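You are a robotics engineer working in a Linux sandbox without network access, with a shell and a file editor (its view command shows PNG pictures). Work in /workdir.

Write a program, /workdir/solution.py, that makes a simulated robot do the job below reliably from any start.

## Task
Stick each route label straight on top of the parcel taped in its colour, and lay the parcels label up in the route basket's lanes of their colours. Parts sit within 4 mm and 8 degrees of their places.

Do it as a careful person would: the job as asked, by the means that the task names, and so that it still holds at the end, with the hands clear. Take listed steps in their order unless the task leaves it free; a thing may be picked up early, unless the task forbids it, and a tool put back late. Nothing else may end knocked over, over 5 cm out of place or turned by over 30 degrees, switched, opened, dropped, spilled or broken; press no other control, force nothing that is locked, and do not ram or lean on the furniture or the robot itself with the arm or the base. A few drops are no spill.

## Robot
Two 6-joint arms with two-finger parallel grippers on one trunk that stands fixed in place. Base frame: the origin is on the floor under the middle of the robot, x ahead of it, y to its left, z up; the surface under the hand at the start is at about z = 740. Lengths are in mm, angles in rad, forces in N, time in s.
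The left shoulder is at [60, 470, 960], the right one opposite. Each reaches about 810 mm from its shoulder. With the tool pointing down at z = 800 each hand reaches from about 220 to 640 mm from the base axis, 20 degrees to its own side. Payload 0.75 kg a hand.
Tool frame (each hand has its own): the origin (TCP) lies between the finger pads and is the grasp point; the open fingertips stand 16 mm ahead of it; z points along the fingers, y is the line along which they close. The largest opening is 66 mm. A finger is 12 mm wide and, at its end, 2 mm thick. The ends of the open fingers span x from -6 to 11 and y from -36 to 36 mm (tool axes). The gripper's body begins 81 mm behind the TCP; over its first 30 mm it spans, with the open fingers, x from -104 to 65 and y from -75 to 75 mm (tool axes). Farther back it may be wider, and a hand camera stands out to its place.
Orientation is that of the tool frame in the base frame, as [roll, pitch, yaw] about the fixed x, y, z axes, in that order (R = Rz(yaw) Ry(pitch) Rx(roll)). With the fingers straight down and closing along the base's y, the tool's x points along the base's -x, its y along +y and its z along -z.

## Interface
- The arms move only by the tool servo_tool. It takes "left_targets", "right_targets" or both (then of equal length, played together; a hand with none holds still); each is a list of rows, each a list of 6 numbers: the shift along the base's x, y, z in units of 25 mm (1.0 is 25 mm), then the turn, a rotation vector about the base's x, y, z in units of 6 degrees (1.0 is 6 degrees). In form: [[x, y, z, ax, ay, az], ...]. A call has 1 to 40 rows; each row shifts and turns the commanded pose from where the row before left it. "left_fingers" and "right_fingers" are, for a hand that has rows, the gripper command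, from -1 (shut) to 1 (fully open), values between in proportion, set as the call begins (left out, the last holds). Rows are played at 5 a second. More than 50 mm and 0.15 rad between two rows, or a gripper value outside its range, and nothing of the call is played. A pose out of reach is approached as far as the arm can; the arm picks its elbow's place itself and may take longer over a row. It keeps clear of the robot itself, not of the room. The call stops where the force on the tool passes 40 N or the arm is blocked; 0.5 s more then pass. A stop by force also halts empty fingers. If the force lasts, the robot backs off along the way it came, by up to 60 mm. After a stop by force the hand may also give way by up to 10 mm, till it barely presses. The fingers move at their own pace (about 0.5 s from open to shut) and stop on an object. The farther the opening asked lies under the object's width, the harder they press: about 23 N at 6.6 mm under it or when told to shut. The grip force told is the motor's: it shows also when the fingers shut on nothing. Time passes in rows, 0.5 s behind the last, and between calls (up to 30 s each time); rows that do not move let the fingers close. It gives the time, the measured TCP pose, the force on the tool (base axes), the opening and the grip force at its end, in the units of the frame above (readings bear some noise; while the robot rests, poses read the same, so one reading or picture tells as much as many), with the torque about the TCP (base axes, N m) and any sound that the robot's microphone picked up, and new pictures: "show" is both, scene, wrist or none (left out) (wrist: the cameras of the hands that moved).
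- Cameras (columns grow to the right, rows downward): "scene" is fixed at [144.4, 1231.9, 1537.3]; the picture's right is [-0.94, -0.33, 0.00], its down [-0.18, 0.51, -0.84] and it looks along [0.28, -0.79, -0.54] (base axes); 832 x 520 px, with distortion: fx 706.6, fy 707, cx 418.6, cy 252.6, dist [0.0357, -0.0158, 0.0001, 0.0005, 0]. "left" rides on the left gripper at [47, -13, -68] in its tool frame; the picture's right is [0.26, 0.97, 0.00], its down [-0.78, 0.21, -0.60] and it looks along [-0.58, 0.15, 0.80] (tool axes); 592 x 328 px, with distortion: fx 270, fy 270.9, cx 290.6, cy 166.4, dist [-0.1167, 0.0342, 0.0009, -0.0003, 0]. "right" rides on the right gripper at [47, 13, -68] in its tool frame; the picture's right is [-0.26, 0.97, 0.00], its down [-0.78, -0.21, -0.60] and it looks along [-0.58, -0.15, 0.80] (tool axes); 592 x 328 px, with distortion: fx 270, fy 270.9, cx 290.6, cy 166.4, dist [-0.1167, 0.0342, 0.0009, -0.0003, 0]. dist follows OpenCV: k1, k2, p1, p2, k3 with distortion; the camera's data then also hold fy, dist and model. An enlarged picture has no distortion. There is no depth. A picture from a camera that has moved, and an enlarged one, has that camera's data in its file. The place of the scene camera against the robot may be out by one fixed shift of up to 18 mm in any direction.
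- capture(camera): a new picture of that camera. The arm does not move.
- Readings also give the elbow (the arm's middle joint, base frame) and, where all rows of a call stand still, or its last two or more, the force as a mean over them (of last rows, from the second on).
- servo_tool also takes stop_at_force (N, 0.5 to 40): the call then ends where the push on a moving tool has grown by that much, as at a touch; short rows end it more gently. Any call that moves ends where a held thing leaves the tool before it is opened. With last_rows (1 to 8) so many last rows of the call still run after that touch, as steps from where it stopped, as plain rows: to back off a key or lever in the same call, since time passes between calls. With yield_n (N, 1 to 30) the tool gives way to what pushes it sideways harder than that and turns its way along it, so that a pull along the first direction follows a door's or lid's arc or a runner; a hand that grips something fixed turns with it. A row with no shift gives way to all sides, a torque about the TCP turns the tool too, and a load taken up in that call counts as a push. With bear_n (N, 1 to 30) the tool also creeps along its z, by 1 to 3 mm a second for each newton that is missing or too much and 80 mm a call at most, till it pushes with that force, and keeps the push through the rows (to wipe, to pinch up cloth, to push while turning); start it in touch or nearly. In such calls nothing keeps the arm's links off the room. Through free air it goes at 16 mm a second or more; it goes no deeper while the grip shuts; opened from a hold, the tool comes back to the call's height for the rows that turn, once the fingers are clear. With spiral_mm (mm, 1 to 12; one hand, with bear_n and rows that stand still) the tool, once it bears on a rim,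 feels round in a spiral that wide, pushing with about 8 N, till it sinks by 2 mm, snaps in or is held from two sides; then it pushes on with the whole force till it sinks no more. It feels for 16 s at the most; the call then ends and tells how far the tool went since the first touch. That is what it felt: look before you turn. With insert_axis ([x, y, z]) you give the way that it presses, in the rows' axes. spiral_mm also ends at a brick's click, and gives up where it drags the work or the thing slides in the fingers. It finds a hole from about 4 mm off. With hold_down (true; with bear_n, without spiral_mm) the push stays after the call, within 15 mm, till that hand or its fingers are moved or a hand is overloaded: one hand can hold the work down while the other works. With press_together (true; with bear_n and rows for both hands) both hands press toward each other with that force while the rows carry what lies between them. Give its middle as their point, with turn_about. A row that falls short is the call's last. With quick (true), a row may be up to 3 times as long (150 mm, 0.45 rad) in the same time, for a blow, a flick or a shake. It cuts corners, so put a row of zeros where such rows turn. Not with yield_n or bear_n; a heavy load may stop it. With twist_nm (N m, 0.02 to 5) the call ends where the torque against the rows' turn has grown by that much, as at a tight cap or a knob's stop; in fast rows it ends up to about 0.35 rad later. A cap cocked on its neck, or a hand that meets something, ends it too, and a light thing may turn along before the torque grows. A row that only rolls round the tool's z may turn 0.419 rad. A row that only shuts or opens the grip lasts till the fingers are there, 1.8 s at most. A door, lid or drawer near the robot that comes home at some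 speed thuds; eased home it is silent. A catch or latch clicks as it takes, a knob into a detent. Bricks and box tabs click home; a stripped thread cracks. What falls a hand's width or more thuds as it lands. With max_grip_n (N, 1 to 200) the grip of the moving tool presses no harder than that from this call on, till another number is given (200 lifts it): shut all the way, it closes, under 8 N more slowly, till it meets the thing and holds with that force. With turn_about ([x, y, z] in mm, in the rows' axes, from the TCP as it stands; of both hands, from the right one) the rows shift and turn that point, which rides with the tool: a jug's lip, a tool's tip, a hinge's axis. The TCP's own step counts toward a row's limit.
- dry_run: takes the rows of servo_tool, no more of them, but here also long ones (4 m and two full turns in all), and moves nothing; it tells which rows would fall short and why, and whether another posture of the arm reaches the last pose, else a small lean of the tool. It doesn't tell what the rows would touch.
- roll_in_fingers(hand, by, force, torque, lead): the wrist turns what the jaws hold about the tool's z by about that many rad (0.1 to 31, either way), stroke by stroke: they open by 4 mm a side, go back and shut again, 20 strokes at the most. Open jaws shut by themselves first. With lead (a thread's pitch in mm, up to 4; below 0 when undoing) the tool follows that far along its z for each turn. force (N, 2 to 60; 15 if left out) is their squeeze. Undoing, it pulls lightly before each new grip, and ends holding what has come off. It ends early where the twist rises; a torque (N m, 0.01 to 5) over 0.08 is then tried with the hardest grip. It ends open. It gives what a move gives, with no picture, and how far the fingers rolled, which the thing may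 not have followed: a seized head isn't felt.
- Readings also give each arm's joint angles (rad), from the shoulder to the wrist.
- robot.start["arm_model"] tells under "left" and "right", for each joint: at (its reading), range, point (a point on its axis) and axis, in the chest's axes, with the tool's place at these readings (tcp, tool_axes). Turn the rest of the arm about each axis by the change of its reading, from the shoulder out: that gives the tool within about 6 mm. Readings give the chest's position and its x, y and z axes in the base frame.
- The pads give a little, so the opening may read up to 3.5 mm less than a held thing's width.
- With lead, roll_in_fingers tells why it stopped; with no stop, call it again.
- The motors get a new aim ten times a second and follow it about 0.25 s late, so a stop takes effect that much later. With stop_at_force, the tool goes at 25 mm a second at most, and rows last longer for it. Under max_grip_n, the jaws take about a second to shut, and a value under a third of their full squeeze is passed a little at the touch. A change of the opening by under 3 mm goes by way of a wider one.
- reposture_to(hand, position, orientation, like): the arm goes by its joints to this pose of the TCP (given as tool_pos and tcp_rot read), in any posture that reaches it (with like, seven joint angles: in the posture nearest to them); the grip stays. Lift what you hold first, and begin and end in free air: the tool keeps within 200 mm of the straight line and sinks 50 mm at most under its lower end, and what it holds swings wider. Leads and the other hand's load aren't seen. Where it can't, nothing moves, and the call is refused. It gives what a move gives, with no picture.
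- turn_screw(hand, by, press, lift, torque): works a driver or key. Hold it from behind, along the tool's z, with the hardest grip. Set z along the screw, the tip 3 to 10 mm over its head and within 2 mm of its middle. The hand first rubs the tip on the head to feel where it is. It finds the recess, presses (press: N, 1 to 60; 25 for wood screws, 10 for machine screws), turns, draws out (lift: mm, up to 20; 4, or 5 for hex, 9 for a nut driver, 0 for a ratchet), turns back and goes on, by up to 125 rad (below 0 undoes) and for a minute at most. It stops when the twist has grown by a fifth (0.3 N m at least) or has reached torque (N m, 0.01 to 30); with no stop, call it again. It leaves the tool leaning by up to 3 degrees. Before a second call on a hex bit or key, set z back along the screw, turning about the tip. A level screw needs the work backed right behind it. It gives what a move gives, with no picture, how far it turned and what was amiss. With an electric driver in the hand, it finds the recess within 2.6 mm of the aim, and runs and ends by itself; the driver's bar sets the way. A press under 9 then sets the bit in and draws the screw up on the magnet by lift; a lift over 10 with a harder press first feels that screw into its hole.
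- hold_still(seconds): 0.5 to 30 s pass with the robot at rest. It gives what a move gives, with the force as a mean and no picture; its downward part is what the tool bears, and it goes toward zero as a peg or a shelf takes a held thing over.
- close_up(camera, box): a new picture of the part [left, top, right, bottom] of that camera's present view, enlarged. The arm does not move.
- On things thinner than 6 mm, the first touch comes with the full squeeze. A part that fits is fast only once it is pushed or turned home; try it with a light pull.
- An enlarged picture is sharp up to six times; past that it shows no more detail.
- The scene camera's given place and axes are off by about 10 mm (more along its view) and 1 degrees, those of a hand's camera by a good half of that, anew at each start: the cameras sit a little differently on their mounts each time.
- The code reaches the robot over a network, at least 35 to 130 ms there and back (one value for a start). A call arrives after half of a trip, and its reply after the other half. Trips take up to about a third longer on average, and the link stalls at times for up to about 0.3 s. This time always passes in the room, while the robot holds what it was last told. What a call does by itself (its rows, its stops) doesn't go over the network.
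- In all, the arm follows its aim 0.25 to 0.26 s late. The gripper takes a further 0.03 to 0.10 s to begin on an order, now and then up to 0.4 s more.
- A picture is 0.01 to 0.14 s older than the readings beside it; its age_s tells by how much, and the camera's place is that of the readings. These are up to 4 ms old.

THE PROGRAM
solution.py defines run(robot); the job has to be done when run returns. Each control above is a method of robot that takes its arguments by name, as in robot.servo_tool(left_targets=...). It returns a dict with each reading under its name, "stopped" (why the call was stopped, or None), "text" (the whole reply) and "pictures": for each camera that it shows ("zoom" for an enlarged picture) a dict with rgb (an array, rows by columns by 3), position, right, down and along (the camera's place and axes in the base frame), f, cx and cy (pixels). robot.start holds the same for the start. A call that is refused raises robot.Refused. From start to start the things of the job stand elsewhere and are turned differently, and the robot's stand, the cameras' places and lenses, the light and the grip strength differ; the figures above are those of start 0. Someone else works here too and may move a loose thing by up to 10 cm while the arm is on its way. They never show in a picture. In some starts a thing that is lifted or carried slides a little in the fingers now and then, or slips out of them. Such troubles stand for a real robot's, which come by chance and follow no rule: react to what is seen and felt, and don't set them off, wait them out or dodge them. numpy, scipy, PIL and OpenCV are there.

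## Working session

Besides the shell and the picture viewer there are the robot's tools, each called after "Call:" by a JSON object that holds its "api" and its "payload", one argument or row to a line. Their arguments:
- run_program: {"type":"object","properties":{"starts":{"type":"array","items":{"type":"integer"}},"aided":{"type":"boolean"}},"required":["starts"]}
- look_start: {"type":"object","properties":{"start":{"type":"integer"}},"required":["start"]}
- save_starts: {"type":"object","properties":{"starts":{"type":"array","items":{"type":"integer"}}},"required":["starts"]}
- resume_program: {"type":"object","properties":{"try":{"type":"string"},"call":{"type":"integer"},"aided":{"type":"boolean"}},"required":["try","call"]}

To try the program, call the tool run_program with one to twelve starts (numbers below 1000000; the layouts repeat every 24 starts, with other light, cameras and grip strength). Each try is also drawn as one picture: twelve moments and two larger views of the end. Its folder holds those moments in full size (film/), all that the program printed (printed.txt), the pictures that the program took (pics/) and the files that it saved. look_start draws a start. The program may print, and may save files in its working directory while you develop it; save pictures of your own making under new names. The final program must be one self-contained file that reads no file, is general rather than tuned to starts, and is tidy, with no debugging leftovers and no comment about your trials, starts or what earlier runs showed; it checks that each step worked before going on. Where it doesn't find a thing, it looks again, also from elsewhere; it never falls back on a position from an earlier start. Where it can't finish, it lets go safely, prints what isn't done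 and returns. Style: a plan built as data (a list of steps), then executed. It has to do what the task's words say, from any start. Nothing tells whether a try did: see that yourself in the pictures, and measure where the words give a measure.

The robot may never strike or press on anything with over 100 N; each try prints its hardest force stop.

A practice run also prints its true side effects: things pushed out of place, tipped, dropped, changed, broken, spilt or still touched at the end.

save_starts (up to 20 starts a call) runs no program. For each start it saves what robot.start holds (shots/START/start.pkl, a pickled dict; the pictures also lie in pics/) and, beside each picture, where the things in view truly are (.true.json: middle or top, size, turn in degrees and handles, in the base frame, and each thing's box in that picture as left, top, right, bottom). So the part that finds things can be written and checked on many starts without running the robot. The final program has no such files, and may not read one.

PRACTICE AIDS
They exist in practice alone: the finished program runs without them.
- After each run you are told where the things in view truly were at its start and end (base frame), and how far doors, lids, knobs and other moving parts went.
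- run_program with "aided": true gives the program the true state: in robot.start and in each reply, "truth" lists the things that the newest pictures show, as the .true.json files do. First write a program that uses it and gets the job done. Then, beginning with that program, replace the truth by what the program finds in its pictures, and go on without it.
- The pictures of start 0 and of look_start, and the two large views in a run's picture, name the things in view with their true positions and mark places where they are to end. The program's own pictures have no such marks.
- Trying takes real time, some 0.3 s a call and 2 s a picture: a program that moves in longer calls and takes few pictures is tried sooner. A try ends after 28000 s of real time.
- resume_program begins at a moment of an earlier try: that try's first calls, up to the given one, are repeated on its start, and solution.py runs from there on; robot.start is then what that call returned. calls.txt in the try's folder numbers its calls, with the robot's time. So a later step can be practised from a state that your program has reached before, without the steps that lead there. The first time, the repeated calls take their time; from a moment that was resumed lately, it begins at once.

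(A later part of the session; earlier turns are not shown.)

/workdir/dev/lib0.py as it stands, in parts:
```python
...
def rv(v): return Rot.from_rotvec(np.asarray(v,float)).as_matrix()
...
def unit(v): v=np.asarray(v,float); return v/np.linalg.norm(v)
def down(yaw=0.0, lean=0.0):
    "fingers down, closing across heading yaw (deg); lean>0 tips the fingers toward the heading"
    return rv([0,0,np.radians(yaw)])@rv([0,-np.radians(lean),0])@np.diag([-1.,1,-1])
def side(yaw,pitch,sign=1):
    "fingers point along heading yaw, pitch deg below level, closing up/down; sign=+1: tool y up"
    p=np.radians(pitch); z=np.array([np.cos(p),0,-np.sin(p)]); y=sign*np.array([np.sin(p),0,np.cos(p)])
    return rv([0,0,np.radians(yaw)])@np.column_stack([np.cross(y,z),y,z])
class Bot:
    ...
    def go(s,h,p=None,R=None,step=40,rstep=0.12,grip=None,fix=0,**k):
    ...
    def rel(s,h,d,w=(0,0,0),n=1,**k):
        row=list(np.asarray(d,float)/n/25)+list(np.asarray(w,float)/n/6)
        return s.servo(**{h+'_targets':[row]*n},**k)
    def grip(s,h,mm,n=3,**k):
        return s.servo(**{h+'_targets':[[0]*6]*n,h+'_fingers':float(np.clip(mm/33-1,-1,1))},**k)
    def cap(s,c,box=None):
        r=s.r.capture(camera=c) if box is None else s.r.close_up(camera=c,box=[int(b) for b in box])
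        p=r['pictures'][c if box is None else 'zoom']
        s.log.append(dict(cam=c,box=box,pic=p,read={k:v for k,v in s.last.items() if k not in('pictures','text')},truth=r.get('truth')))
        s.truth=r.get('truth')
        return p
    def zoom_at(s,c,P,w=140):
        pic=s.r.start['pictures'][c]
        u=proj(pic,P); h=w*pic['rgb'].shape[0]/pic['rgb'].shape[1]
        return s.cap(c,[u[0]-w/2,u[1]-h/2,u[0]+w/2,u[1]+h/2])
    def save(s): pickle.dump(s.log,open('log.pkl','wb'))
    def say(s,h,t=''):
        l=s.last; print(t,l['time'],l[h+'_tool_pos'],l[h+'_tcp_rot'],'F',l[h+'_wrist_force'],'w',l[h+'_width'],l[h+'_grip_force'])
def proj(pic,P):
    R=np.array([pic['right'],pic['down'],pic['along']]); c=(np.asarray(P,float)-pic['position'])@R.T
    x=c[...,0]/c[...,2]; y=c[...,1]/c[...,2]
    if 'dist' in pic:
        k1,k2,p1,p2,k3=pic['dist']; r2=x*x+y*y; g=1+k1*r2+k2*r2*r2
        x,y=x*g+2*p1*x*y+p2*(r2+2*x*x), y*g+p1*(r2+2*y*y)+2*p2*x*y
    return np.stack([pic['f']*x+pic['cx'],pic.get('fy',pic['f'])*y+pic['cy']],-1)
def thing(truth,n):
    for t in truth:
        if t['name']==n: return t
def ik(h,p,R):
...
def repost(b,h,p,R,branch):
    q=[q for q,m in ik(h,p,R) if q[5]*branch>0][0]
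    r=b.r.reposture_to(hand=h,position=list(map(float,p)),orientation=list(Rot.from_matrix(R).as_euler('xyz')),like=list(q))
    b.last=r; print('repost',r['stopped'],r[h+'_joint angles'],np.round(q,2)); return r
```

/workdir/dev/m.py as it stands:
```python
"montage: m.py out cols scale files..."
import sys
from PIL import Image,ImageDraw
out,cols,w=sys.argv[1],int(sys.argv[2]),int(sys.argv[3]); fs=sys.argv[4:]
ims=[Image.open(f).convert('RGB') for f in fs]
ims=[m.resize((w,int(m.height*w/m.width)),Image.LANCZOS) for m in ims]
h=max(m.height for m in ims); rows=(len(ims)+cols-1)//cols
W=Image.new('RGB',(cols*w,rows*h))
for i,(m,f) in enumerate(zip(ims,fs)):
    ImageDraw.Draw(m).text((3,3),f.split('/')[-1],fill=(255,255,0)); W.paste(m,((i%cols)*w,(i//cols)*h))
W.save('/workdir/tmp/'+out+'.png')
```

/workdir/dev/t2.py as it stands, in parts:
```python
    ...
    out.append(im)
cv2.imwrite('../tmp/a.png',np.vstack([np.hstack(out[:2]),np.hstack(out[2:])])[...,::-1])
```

```bash
cd /workdir/runs/007_start3; python3 /workdir/dev/m.py a 4 480 $(ls pics/0*zoom.png | tail -n 10) $(ls pics/0*left.png | tail -1) film/11*; tail -2 calls.txt
```

```text
68 47.2 s close_up
69 47.2 s close_up
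```

View /workdir/tmp/a.png

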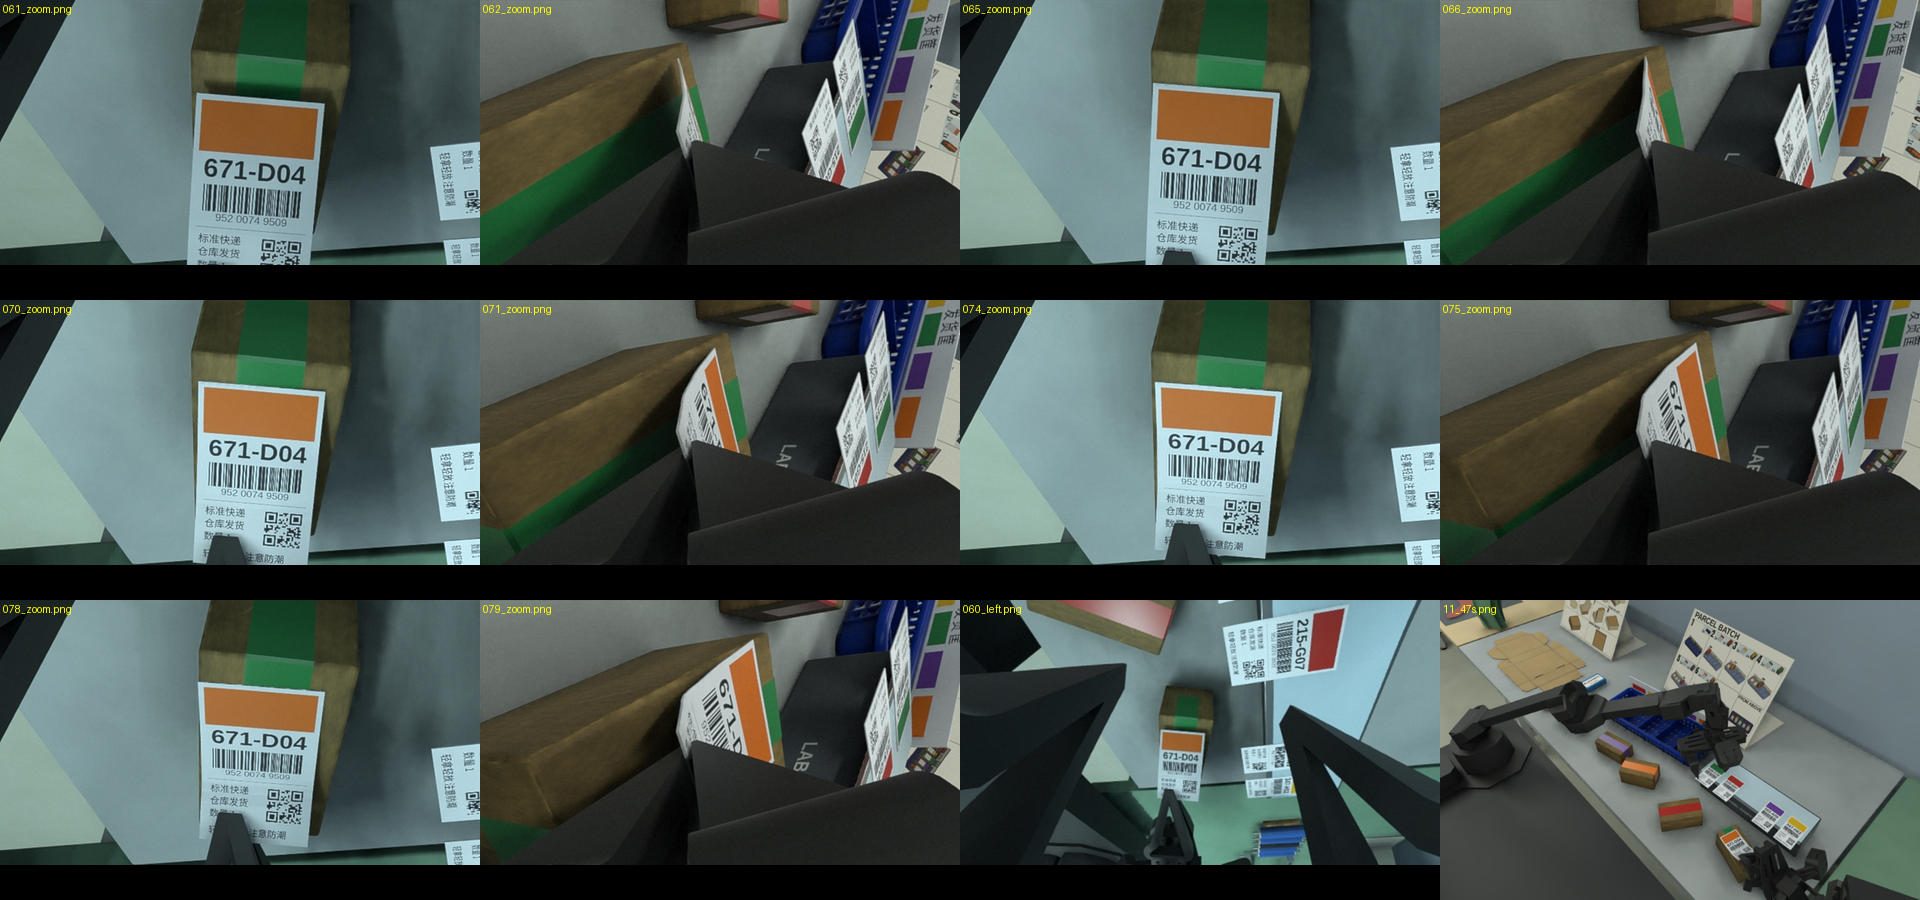

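```bash
cd /workdir/dev; cat > e4.py <<'EOF'
def run(robot):
    b=Bot(robot)
    def look(t):
        b.say('right',t); b.cap('left',BOX); b.cap('right',[150,20,450,186])
        L=thing(b.truth,'orange route label'); G=thing(b.truth,'green-taped parcel')
        if L and G: d=np.array(L['centre'])-G['centre']; print('   ',round(d@u,1),round(d@v,1),L['yaw'],L['tilt'],L['foot_top_z'],L['size'],G['centre'],G['yaw'])
    a=np.radians(73); u=np.array([np.cos(a),np.sin(a),0]); v=np.array([-u[1],u[0],0]); G=np.array([367,-155,796.])
    BOX=[170,100,410,233]
    b.grip('right',8,n=4); look('open8')
    b.rel('right',-10*u+[0,0,4],n=4); look('back10')
    b.rel('right',-15*u+[0,0,8],n=4); look('back25')
    b.rel('right',-20*u+[0,0,20],n=4); look('back45')
    b.go('right',[330,-230,930]); look('away')
    b.grip('right',0)
    b.go('left',[400,60,1000],down(-90,20)); 
    b.go('right',[380,-180,920],side(20,0),fix=1)
    b.go('left',[330,40,930],down(-90,54),fix=1); b.cap('left'); b.cap('left',[180,40,480,206])
    b.save()
EOF
cat lib0.py e4.py > ../solution.py
```

```text
(no output)
```

Call:
{"api": "resume_program", "payload": {
  "try": "007_start3",
  "call": 69,
  "aided": true
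}}

```text
start 3: the program ran to its end; ended at 63 s after 23 calls; force stops 0; side effects: orange label is still touched; picture: runs/008_start3/film.png
truly, at the start (base frame, mm): route basket middle [527.0, 320.0, 787.0], turned -82.0 degrees; red-taped parcel middle [344.0, 17.0, 765.0], turned -123.0 degrees; red route label middle [469.0, -34.0, 815.0], turned -87.0 degrees; yellow-taped parcel middle [336.0, 549.0, 761.0], turned 6.0 degrees; yellow route label middle [477.0, -217.0, 815.0], turned -87.0 degrees; green-taped parcel middle [367.0, -155.0, 768.0], turned -17.0 degrees; green route label middle [466.0, 27.0, 815.0], turned -87.0 degrees; purple-taped parcel middle [361.0, 333.0, 763.0], turned -168.0 degrees; purple route label middle [474.0, -156.0, 815.0], turned -87.0 degrees; orange-taped parcel middle [353.0, 196.0, 766.0], turned -150.0 degrees; orange route label middle [472.0, -95.0, 815.0], turned -87.0 degrees; label dispenser middle [507.0, -94.0, 777.0], turned -87.0 degrees
truly, at the end (base frame, mm): route basket middle [527.0, 320.0, 787.0], turned -82.0 degrees; red-taped parcel middle [344.0, 17.0, 765.0], turned -123.0 degrees; red route label middle [469.0, -34.0, 815.0], turned -88.0 degrees; yellow-taped parcel middle [336.0, 549.0, 761.0], turned 6.0 degrees; yellow route label middle [477.0, -217.0, 815.0], turned -88.0 degrees; green-taped parcel middle [371.0, -155.0, 768.0], turned -18.0 degrees; green route label middle [467.0, 27.0, 815.0], turned -88.0 degrees; purple-taped parcel middle [361.0, 333.0, 763.0], turned -168.0 degrees; purple route label middle [475.0, -156.0, 815.0], turned -88.0 degrees; orange-taped parcel middle [353.0, 196.0, 766.0], turned -150.0 degrees; orange route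 label middle [411.0, -149.0, 919.0], turned -67.0 degrees; label dispenser middle [507.0, -93.0, 777.0], turned -88.0 degrees; track roller middle [525.0, -535.0, 762.0], turned 90.0 degrees
open8 48.6 [367.9, -194.8, 821.2] [2.096, 0.005, 2.836] F [-2.1, -1.6, 1.1] w 8.5 0.2
    4.2 3.4 -15.0 11 [796.0, 812.0] [46.0, 78.0, 0.0] [371.0, -155.0, 768.0] -18.0
back10 50.1 [364.5, -201.6, 820.9] [2.094, -0.002, 2.843] F [3.6, 2.3, -6.0] w 8.5 0.1
    -3.7 5.2 -15.0 11 [796.0, 811.0] [46.0, 78.0, 0.0] [371.0, -155.0, 768.0] -18.0
back25 51.6 [361.4, -215.8, 829.6] [2.094, 0.002, 2.845] F [4.1, 3.2, -5.4] w 8.5 0.0
    -18.9 3.6 -15.0 18 [796.0, 820.0] [46.0, 78.0, 0.0] [371.0, -155.0, 768.0] -18.0
back45 53.1 [355.5, -234.3, 851.2] [2.091, 0.004, 2.845] F [3.3, 2.3, -5.5] w 8.5 0.1
    -42.9 3.6 -19.0 35 [796.0, 844.0] [46.0, 78.0, 0.0] [371.0, -155.0, 768.0] -18.0
away 54.4 [333.8, -230.9, 931.0] [2.086, 0.003, 2.836] F [4.8, 0.3, -3.7] w 8.5 0.1
    -49.4 21.5 -23.0 38 [870.0, 923.0] [46.0, 78.0, 0.0] [371.0, -155.0, 768.0] -18.0
```

```bash
cd /workdir/runs/008_start3; python3 /workdir/dev/m.py a 4 480 $(ls pics/0*zoom.png pics/1*zoom.png| tail -n 11) $(ls pics/*left.png | tail -1); tail -2 calls.txt
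```

```text
91 63.4 s capture
92 63.5 s close_up
```

View /workdir/tmp/a.png

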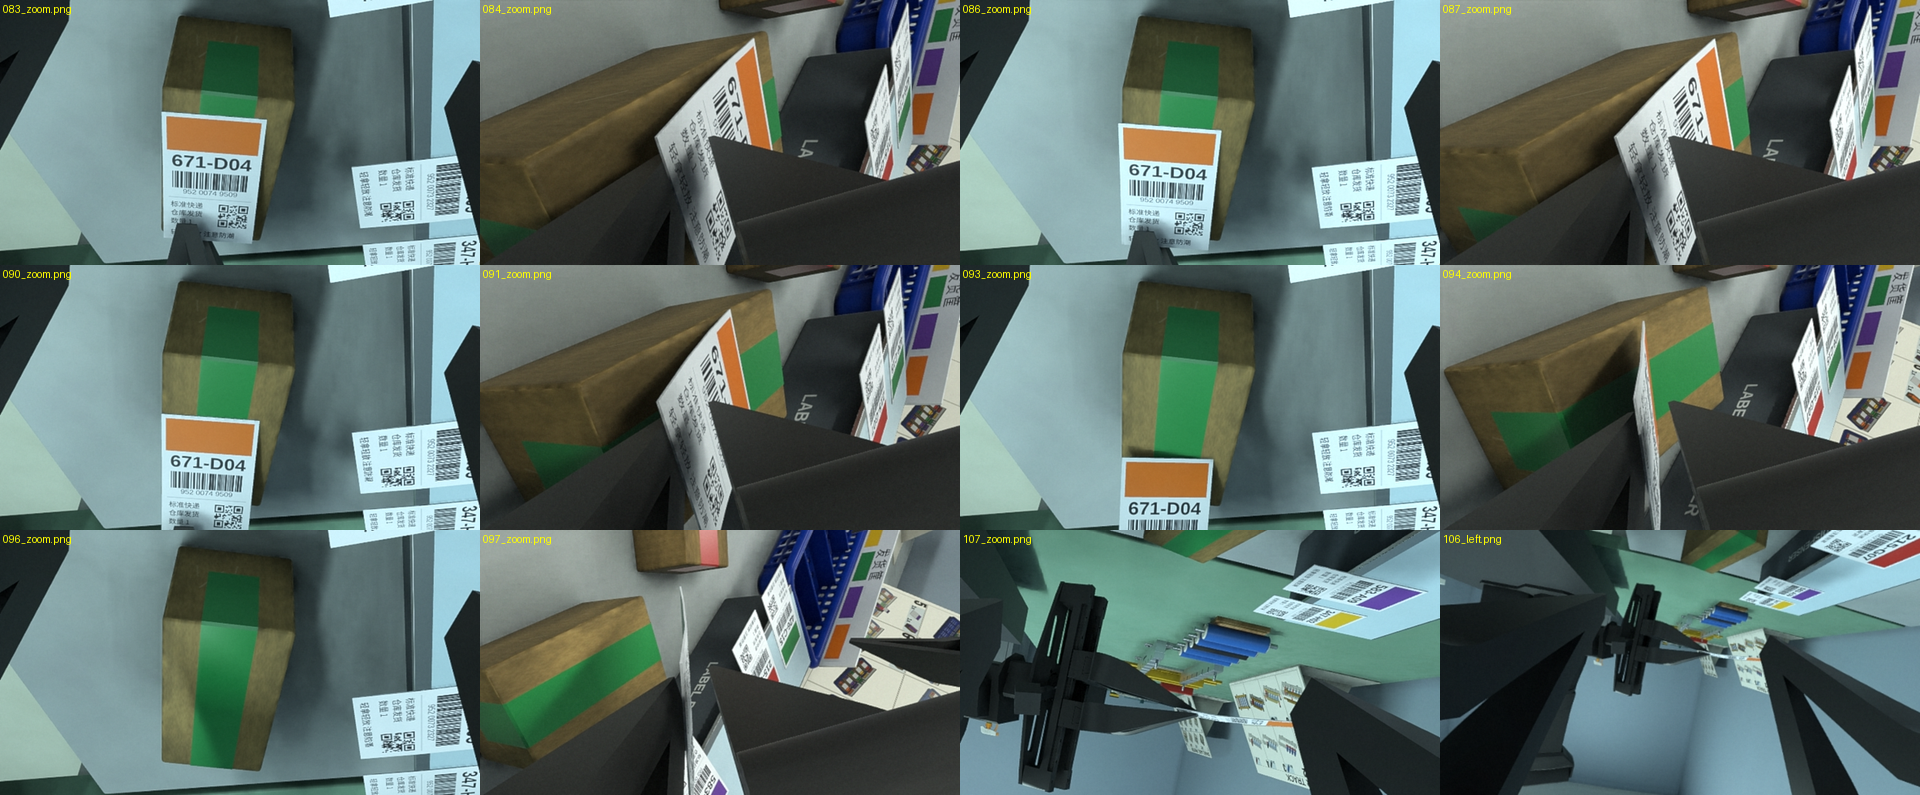

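```bash
cd /workdir/dev; cat > e5.py <<'EOF'
def run(robot):
    b=Bot(robot)
    def look(t):
        b.say('right',t); b.say('left','   '); b.cap('left',[130,30,470,218]); b.cap('right',[150,20,450,186])
        L=thing(b.truth,'orange route label'); G=thing(b.truth,'green-taped parcel')
        if L and G: d=np.array(L['centre'])-G['centre']; print('   ',round(d@u,1),round(d@v,1),L['yaw'],L['tilt'],L['foot_top_z'],L['size'],G['centre'],G['yaw'])
    a=np.radians(73); u=np.array([np.cos(a),np.sin(a),0]); v=np.array([-u[1],u[0],0]); G=np.array([368,-149,796.])
    R=down(-80,35); tip=G+22*u
    b.go('left',tip-16*R[:,2]+[0,0,60],R,grip=-1,fix=1)
    b.go('left',tip-16*R[:,2]+[0,0,18],R,step=10,fix=1); look('hover')
    r=b.rel('left',[0,0,-30],n=15,stop_at_force=6); look('touch')
    b.rel('left',[0,0,-3],n=3); look('press')
    b.grip('right',8,n=4); look('open8')
    b.rel('right',-10*u+[0,0,4],n=4); look('back10')
    b.rel('right',-15*u+[0,0,8],n=4); look('back25')
    b.rel('right',-30*u+[0,0,20],n=4); look('back45')
    b.save()
EOF
cat lib0.py e5.py > ../solution.py
```

```text
(no output)
```

Call:
{"api": "resume_program", "payload": {
  "try": "007_start3",
  "call": 69,
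  "aided": true
}}

```text
start 3: the program ran to its end; ended at 62 s after 24 calls; force stops 0; side effects: orange label is still touched; picture: runs/009_start3/film.png
truly, at the start (base frame, mm): route basket middle [527.0, 320.0, 787.0], turned -82.0 degrees; red-taped parcel middle [344.0, 17.0, 765.0], turned -123.0 degrees; red route label middle [469.0, -34.0, 815.0], turned -87.0 degrees; yellow-taped parcel middle [336.0, 549.0, 761.0], turned 6.0 degrees; yellow route label middle [477.0, -217.0, 815.0], turned -87.0 degrees; green-taped parcel middle [367.0, -155.0, 768.0], turned -17.0 degrees; green route label middle [466.0, 27.0, 815.0], turned -87.0 degrees; purple-taped parcel middle [361.0, 333.0, 763.0], turned -168.0 degrees; purple route label middle [474.0, -156.0, 815.0], turned -87.0 degrees; orange-taped parcel middle [353.0, 196.0, 766.0], turned -150.0 degrees; orange route label middle [472.0, -95.0, 815.0], turned -87.0 degrees; label dispenser middle [507.0, -94.0, 777.0], turned -87.0 degrees
truly, at the end (base frame, mm): route basket middle [527.0, 320.0, 787.0], turned -82.0 degrees; red-taped parcel middle [344.0, 17.0, 765.0], turned -123.0 degrees; red route label middle [469.0, -34.0, 815.0], turned -88.0 degrees; yellow-taped parcel middle [336.0, 549.0, 761.0], turned 6.0 degrees; yellow route label middle [477.0, -217.0, 815.0], turned -88.0 degrees; green-taped parcel middle [369.0, -158.0, 768.0], turned -18.0 degrees; green route label middle [467.0, 27.0, 815.0], turned -88.0 degrees; purple-taped parcel middle [361.0, 333.0, 763.0], turned -168.0 degrees; purple route label middle [475.0, -156.0, 815.0], turned -88.0 degrees; orange-taped parcel middle [353.0, 196.0, 766.0], turned -150.0 degrees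; orange route label middle [366.0, -155.0, 796.0], turned -15.0 degrees; label dispenser middle [507.0, -93.0, 777.0], turned -88.0 degrees; track roller middle [525.0, -535.0, 762.0], turned 90.0 degrees; track roller middle [525.0, -578.0, 762.0], turned 90.0 degrees; brake roller middle [525.0, -615.0, 762.0], turned 90.0 degrees; roller rest middle [525.0, -618.0, 746.0], turned -90.0 degrees
hover 52.1 [368.0, -194.3, 821.8] [2.092, 0.003, 2.836] F [-0.8, -2.2, 1.6] w 0.2 32.6
    52.1 [369.2, -116.6, 821.7] [-3.14, 0.604, 1.738] F [-5.1, 9.5, 1.8] w 0.0 24.3
    4.2 3.4 -15.0 11 [796.0, 817.0] [46.0, 78.0, 0.0] [371.0, -154.0, 768.0] -18.0
STOP stopped in row 7 (left hand): the force on the tool changed by as much as was asked; the commanded pose now lies on the row's line, as far along as the tool got
touch 54.2 [368.2, -194.3, 821.8] [2.092, 0.003, 2.836] F [-0.8, 0.8, 0.2] w 0.2 33.6
    54.2 [371.3, -118.5, 820.1] [3.136, 0.616, 1.735] F [-1.3, 1.2, -0.2] w 0.0 24.1
    3.9 4.3 -15.0 15 [796.0, 817.0] [46.0, 78.0, 0.0] [372.0, -154.0, 768.0] -18.0
press 55.5 [368.2, -194.3, 821.8] [2.091, 0.005, 2.836] F [0.2, 0.5, 0.6] w 0.2 33.1
    55.5 [371.7, -119.0, 820.4] [3.135, 0.62, 1.735] F [-2.0, 3.9, 2.5] w 0.0 24.6
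    3.9 4.3 -15.0 15 [796.0, 817.0] [46.0, 78.0, 0.0] [372.0, -154.0, 768.0] -18.0
open8 57.2 [368.2, -194.3, 821.8] [2.091, 0.005, 2.836] F [1.9, -0.1, 0.5] w 8.5 0.1
    57.2 [371.8, -119.0, 820.3] [3.135, 0.62, 1.735] F [-2.6, 3.7, 0.9] w 0.0 24.4
    4.2 3.4 -15.0 10 [796.0, 813.0] [46.0, 78.0, 0.0] [371.0, -155.0, 768.0] -18.0
back10 58.7 [364.8, -202.1, 822.1] [2.099, 0.006, 2.842] F [3.5, 2.1, -5.9] w 8.5 0.1
    58.7 [371.8, -119.0, 820.2] [3.136, 0.62, 1.735] F [-2.0, 1.5, 0.4] w 0.0 24.5
    2.9 4.0 -15.0 13 [796.0, 812.0] [46.0, 78.0, 0.0] [369.0, -158.0, 768.0] -18.0
back25 60.2 [360.4, -216.0, 830.6] [2.098, 0.007, 2.841] F [3.0, 2.2, -5.5] w 8.5 0.1
    60.2 [371.7, -119.2, 820.0] [3.136, 0.62, 1.735] F [-1.5, 2.0, 2.2] w 0.0 24.2
    2.0 3.7 -15.0 0 [796.0, 797.0] [46.0, 78.0, 0.0] [369.0, -158.0, 768.0] -18.0
back45 61.7 [352.4, -245.0, 851.8] [2.094, 0.007, 2.84] F [4.0, 2.7, -5.5] w 8.5 0.1
    61.7 [371.7, -119.2, 820.0] [3.136, 0.62, 1.735] F [-1.2, 2.1, 1.9] w 0.0 24.4
    2.0 3.7 -15.0 0 [796.0, 797.0] [46.0, 78.0, 0.0] [369.0, -158.0, 768.0] -18.0
```

```bash
cd /workdir/runs/009_start3; python3 /workdir/dev/m.py a 4 480 $(ls pics/*zoom.png| tail -n 14 | sed '5,6d'); tail -2 calls.txt
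```

```text
92 61.8 s close_up
93 61.9 s close_up
```

View /workdir/tmp/a.png

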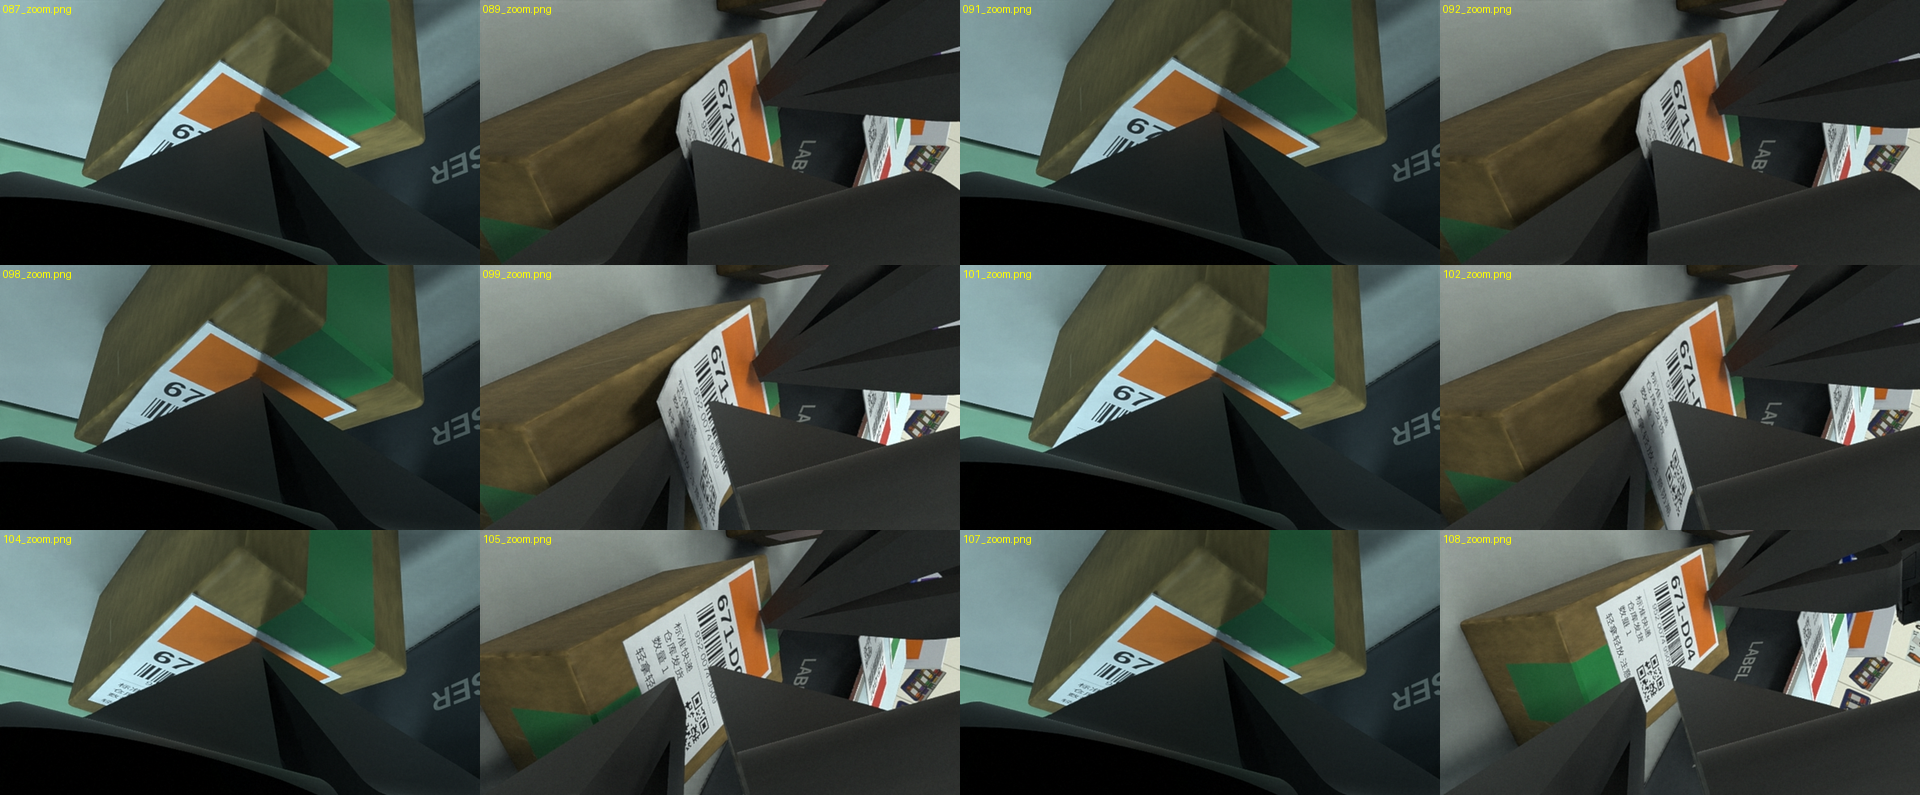

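```bash
cd /workdir/dev; cat > e6.py <<'EOF'
def run(robot):
    b=Bot(robot); T=robot.start['truth']; sc=robot.start['pictures']['scene']
    B=thing(T,'route basket'); c=np.array(B['centre'])
    b.go('right',[250,-420,1050])
    for dy,dx,z,yaw,lean in ((0,-20,1010,8,-20),(0,10,960,8,-30),(-90,0,900,8,-25),(90,0,900,8,-25),(0,-120,930,8,0),(-120,-40,930,-60,-10),(100,0,930,-100,-10)):
        b.go('left',[c[0]+dx,c[1]+dy,z],down(yaw,lean)); b.cap('left',[0,0,592,328]); b.cap('left',[130,0,430,166])
    b.go('left',[590,170,900],down(-10,25)); b.cap('left'); b.cap('left',[200,100,400,210])
    P=np.array([380,130,900.]); v=unit(P-sc['position'])
    for k in range(3):
        if k==0: y=v; z=unit(np.cross(y,[0,0,1])); z=z if z[0]>0 else -z; R=np.column_stack([np.cross(y,z),y,z])
        if k==1: R=R@rv([0,0,np.pi/2])
        if k==2: R=R@rv([0,0,-np.pi])
        P1=P+70*R[:,2]+[0,0,40]
        print([(np.round(q,2),m) for q,m in ik('left',P1,R)])
        try:
            q=max(ik('left',P1,R),key=lambda s:s[1])[0]
            repost(b,'left',P1,R,np.sign(q[5]))
        except Exception as e: print(e); continue
        b.zoom_at('scene',P1-90*R[:,2],400)
    b.save()
EOF
cat lib0.py e6.py > ../solution.py
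```

```text
(no output)
```

Call:
{"api": "run_program", "payload": {
  "starts": [3],
  "aided": true
}}

```text
start 3: the program ran to its end; ended at 27 s after 31 calls; force stops 0; side effects: none; picture: runs/010_start3/film.png
truly, at the start (base frame, mm): route basket middle [527.0, 320.0, 787.0], turned -82.0 degrees; red-taped parcel middle [344.0, 17.0, 765.0], turned -123.0 degrees; red route label middle [469.0, -34.0, 815.0], turned -87.0 degrees; yellow-taped parcel middle [336.0, 549.0, 761.0], turned 6.0 degrees; yellow route label middle [477.0, -217.0, 815.0], turned -87.0 degrees; green-taped parcel middle [367.0, -155.0, 768.0], turned -17.0 degrees; green route label middle [466.0, 27.0, 815.0], turned -87.0 degrees; purple-taped parcel middle [361.0, 333.0, 763.0], turned -168.0 degrees; purple route label middle [474.0, -156.0, 815.0], turned -87.0 degrees; orange-taped parcel middle [353.0, 196.0, 766.0], turned -150.0 degrees; orange route label middle [472.0, -95.0, 815.0], turned -87.0 degrees; label dispenser middle [507.0, -94.0, 777.0], turned -87.0 degrees
truly, at the end (base frame, mm): route basket middle [527.0, 320.0, 787.0], turned -82.0 degrees; red-taped parcel middle [344.0, 17.0, 765.0], turned -123.0 degrees; red route label middle [469.0, -34.0, 815.0], turned -87.0 degrees; yellow-taped parcel middle [336.0, 549.0, 761.0], turned 6.0 degrees; yellow route label middle [477.0, -217.0, 815.0], turned -87.0 degrees; green-taped parcel middle [367.0, -155.0, 768.0], turned -17.0 degrees; green route label middle [466.0, 27.0, 815.0], turned -87.0 degrees; purple-taped parcel middle [361.0, 333.0, 763.0], turned -168.0 degrees; purple route label middle [474.0, -156.0, 815.0], turned -87.0 degrees; orange-taped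 parcel middle [353.0, 196.0, 766.0], turned -150.0 degrees; orange route label middle [472.0, -95.0, 815.0], turned -87.0 degrees; label dispenser middle [507.0, -94.0, 777.0], turned -87.0 degrees; leaflet middle [771.0, 263.0, 873.0], turned -94.0 degrees; track roller middle [525.0, -535.0, 762.0], turned 90.0 degrees; track roller middle [525.0, -578.0, 762.0], turned 90.0 degrees; brake roller middle [525.0, -615.0, 762.0], turned 90.0 degrees
truly, parts that move: brown folding box inner wall turns from 90 (shut) to 0 (open) degrees: -0 at the start, -0 to -0 on the way, -0 at the end
[(array([ 0.88,  0.47,  0.  ,  2.14, -2.86,  1.06, -2.45]), np.float64(0.19058278980017684)), (array([ 0.88,  0.47,  0.  ,  2.14,  0.28, -1.06,  0.69]), np.float64(0.7481974118622314))]
repost None [0.874, 0.503, 0.0, 2.145, 0.276, -1.049, 0.686] [ 0.88  0.47  0.    2.14  0.28 -1.06  0.69]
[(array([ 0.88,  0.47,  0.  ,  2.14, -2.86,  1.06,  2.26]), np.float64(0.19058278980017684)), (array([ 0.88,  0.47,  0.  ,  2.14,  0.28, -1.06, -0.88]), np.float64(0.7481974118622314))]
repost None [0.878, 0.501, 0.0, 2.145, 0.281, -1.054, -0.876] [ 0.88  0.47  0.    2.14  0.28 -1.06 -0.88]
[(array([ 0.88,  0.47,  0.  ,  2.14, -2.86,  1.06, -0.88]), np.float64(0.19058278980017684)), (array([ 0.88,  0.47,  0.  ,  2.14,  0.28, -1.06,  2.26]), np.float64(0.7481974118622314))]
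repost None [0.878, 0.501, 0.0, 2.147, 0.281, -1.059, 2.25] [ 0.88  0.47  0.    2.14  0.28 -1.06  2.26]
```

```bash
cd /workdir/dev; cat > t4.py <<'EOF'
from lib0 import *
log=pickle.load(open('../runs/010_start3/log.pkl','rb'))
out=[]
for e,ax in zip(log[-3:],(0,1,1)):
    p=e['pic']; r=e['read']; R=Rot.from_euler('xyz',r['left_tcp_rot']).as_matrix(); P=np.array(r['left_tool_pos'])
    # rectify onto the tool plane, 2 px/mm
    a,z=np.meshgrid(np.arange(-140,140,.5),np.arange(40,-240,-.5),indexing='ij')
    W=P+a[...,None]*R[:,ax]+z[...,None]*R[:,2]; u=proj(p,W).astype(np.float32)
    im=cv2.remap(p['rgb'],u[...,0],u[...,1],cv2.INTER_LINEAR); im=np.uint8(255*(im/255)**.55)
    for k in range(-120,140,20): cv2.line(im,(0,(k+140)*2),(560,(k+140)*2),(255,255,0) if k else (255,0,0),1); cv2.putText(im,str(k),(0,(k+140)*2),0,.4,(255,0,0))
    for k in range(20,-240,-20): cv2.line(im,((40-k)*2,0),((40-k)*2,560),(255,255,0) if k else (255,0,0),1); cv2.putText(im,str(-k),((40-k)*2,10),0,.4,(255,0,0))
    out.append(im)
top=np.hstack(out)
z=[log[i]['pic']['rgb'] for i in (-4,4)]
bot=np.hstack([cv2.resize(m,(840,465)) for m in z])
cv2.imwrite('../tmp/a.png',np.vstack([top,bot])[...,::-1])
print([e['pic']['rgb'].shape for e in log])
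EOF
python3 t4.py
```

```text
[(328, 592, 3), (328, 592, 3), (328, 592, 3), (328, 592, 3), (328, 592, 3), (328, 592, 3), (328, 592, 3), (328, 592, 3), (328, 592, 3), (328, 592, 3), (328, 592, 3), (328, 592, 3), (328, 592, 3), (328, 592, 3), (328, 592, 3), (328, 592, 3), (518, 832, 3), (518, 832, 3), (518, 832, 3)]
```

View /workdir/tmp/a.png

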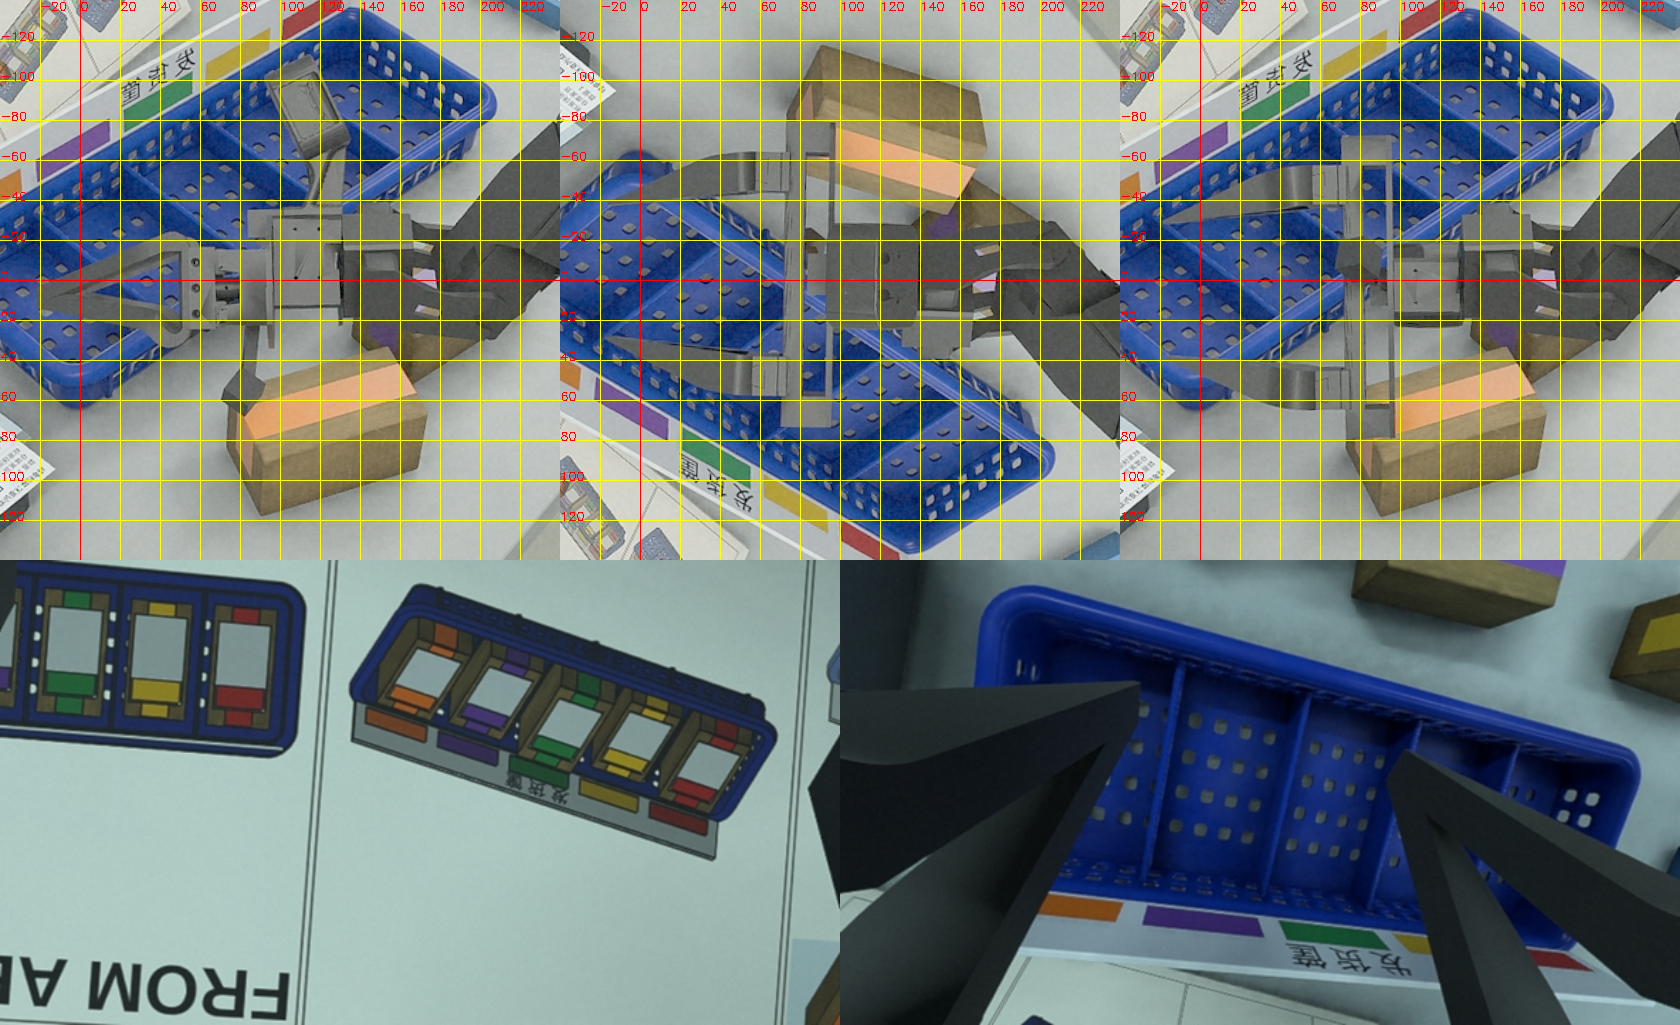

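```bash
cd /workdir/dev; cat > t5.py <<'EOF'
from lib0 import *
log=pickle.load(open('../runs/010_start3/log.pkl','rb'))
out=[]
for i in (0,8,10,12):
    p=log[i]['pic']; im=cv2.resize(p['rgb'],None,fx=1.5,fy=1.5,interpolation=cv2.INTER_CUBIC); im=np.uint8(255*(im/255)**.7)
    print(i,p['f'],p['cx'],p['cy'],p['position'])
    out.append(im)
cv2.imwrite('../tmp/a.png',np.vstack([np.hstack(out[:2]),np.hstack(out[2:])])[...,::-1])
EOF
python3 t5.py
```

```text
0 243.2 290.3 167.0 [ 484.6  306.8 1090.6]
8 243.2 290.3 167.0 [ 360.1  302.6 1002.8]
10 243.2 290.3 167.0 [ 457.2  228.7 1007. ]
12 243.2 290.3 167.0 [524.6 452.9 999.2]
```

View /workdir/tmp/a.png

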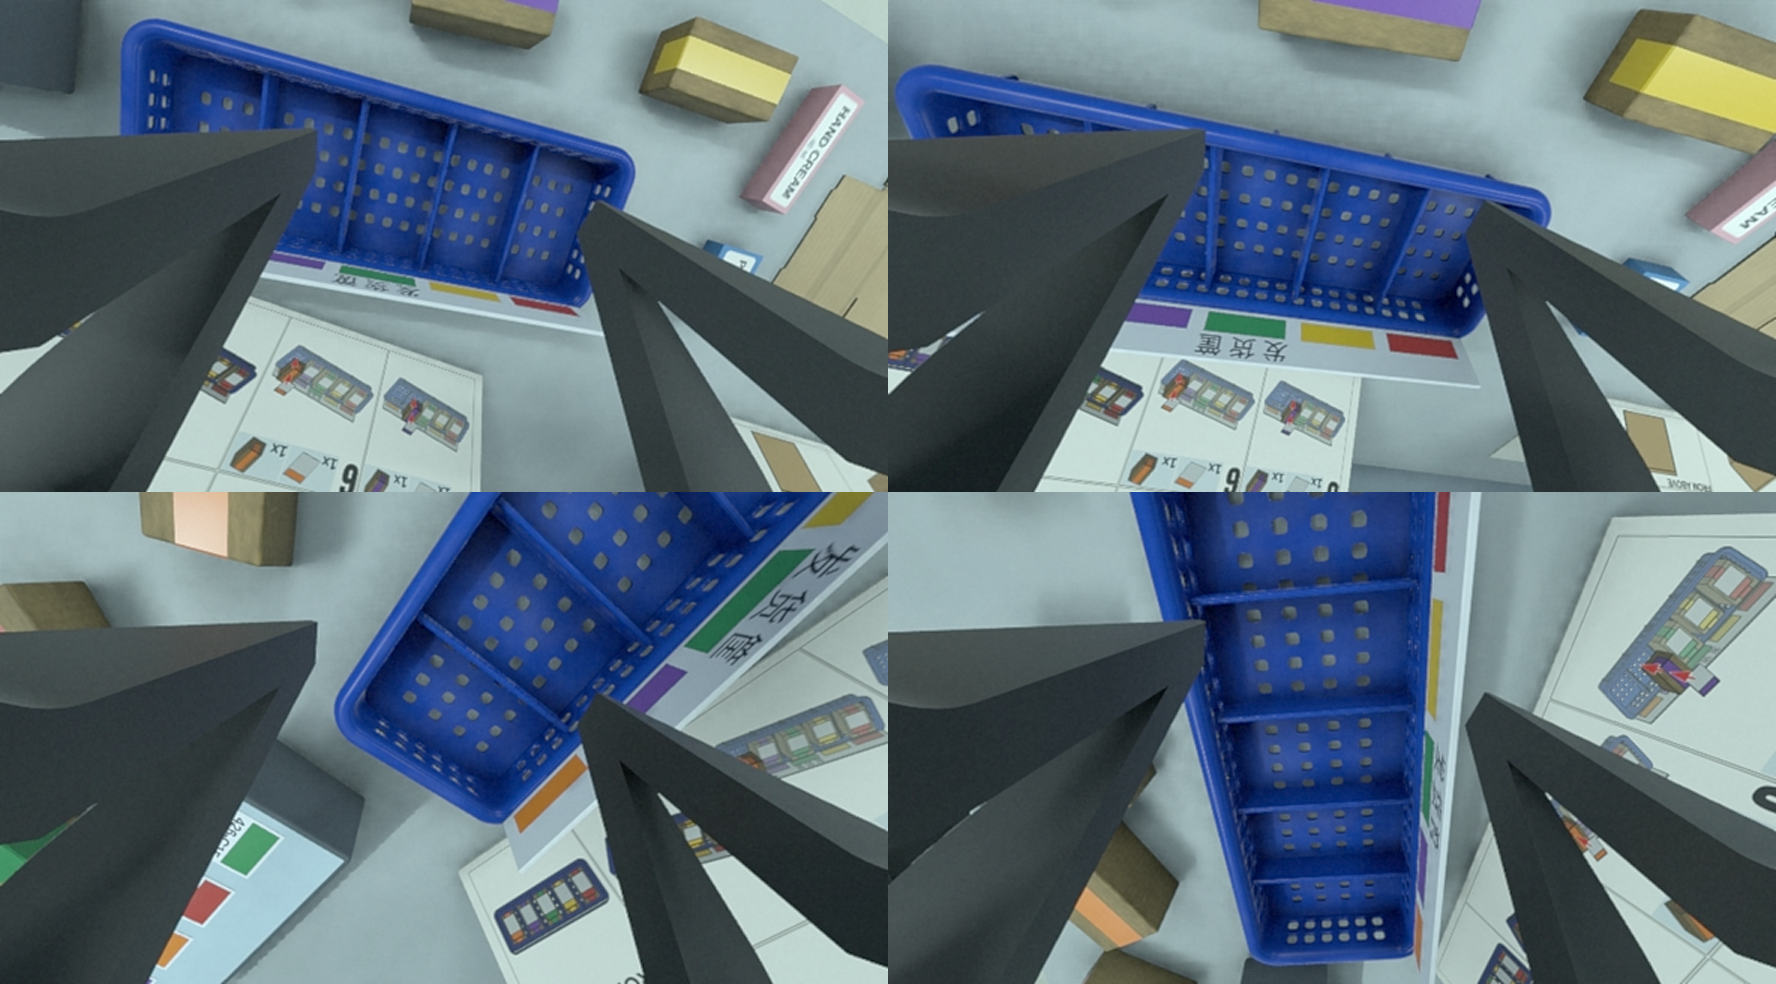

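```bash
cd /workdir; python3 dev/m.py a 3 620 $(for s in 22 9 8 11 20 21 18 19 23; do cp shots/$s/pics/000_scene.png tmp/s$s.png; echo tmp/s$s.png; done)
```

```text
(no output)
```

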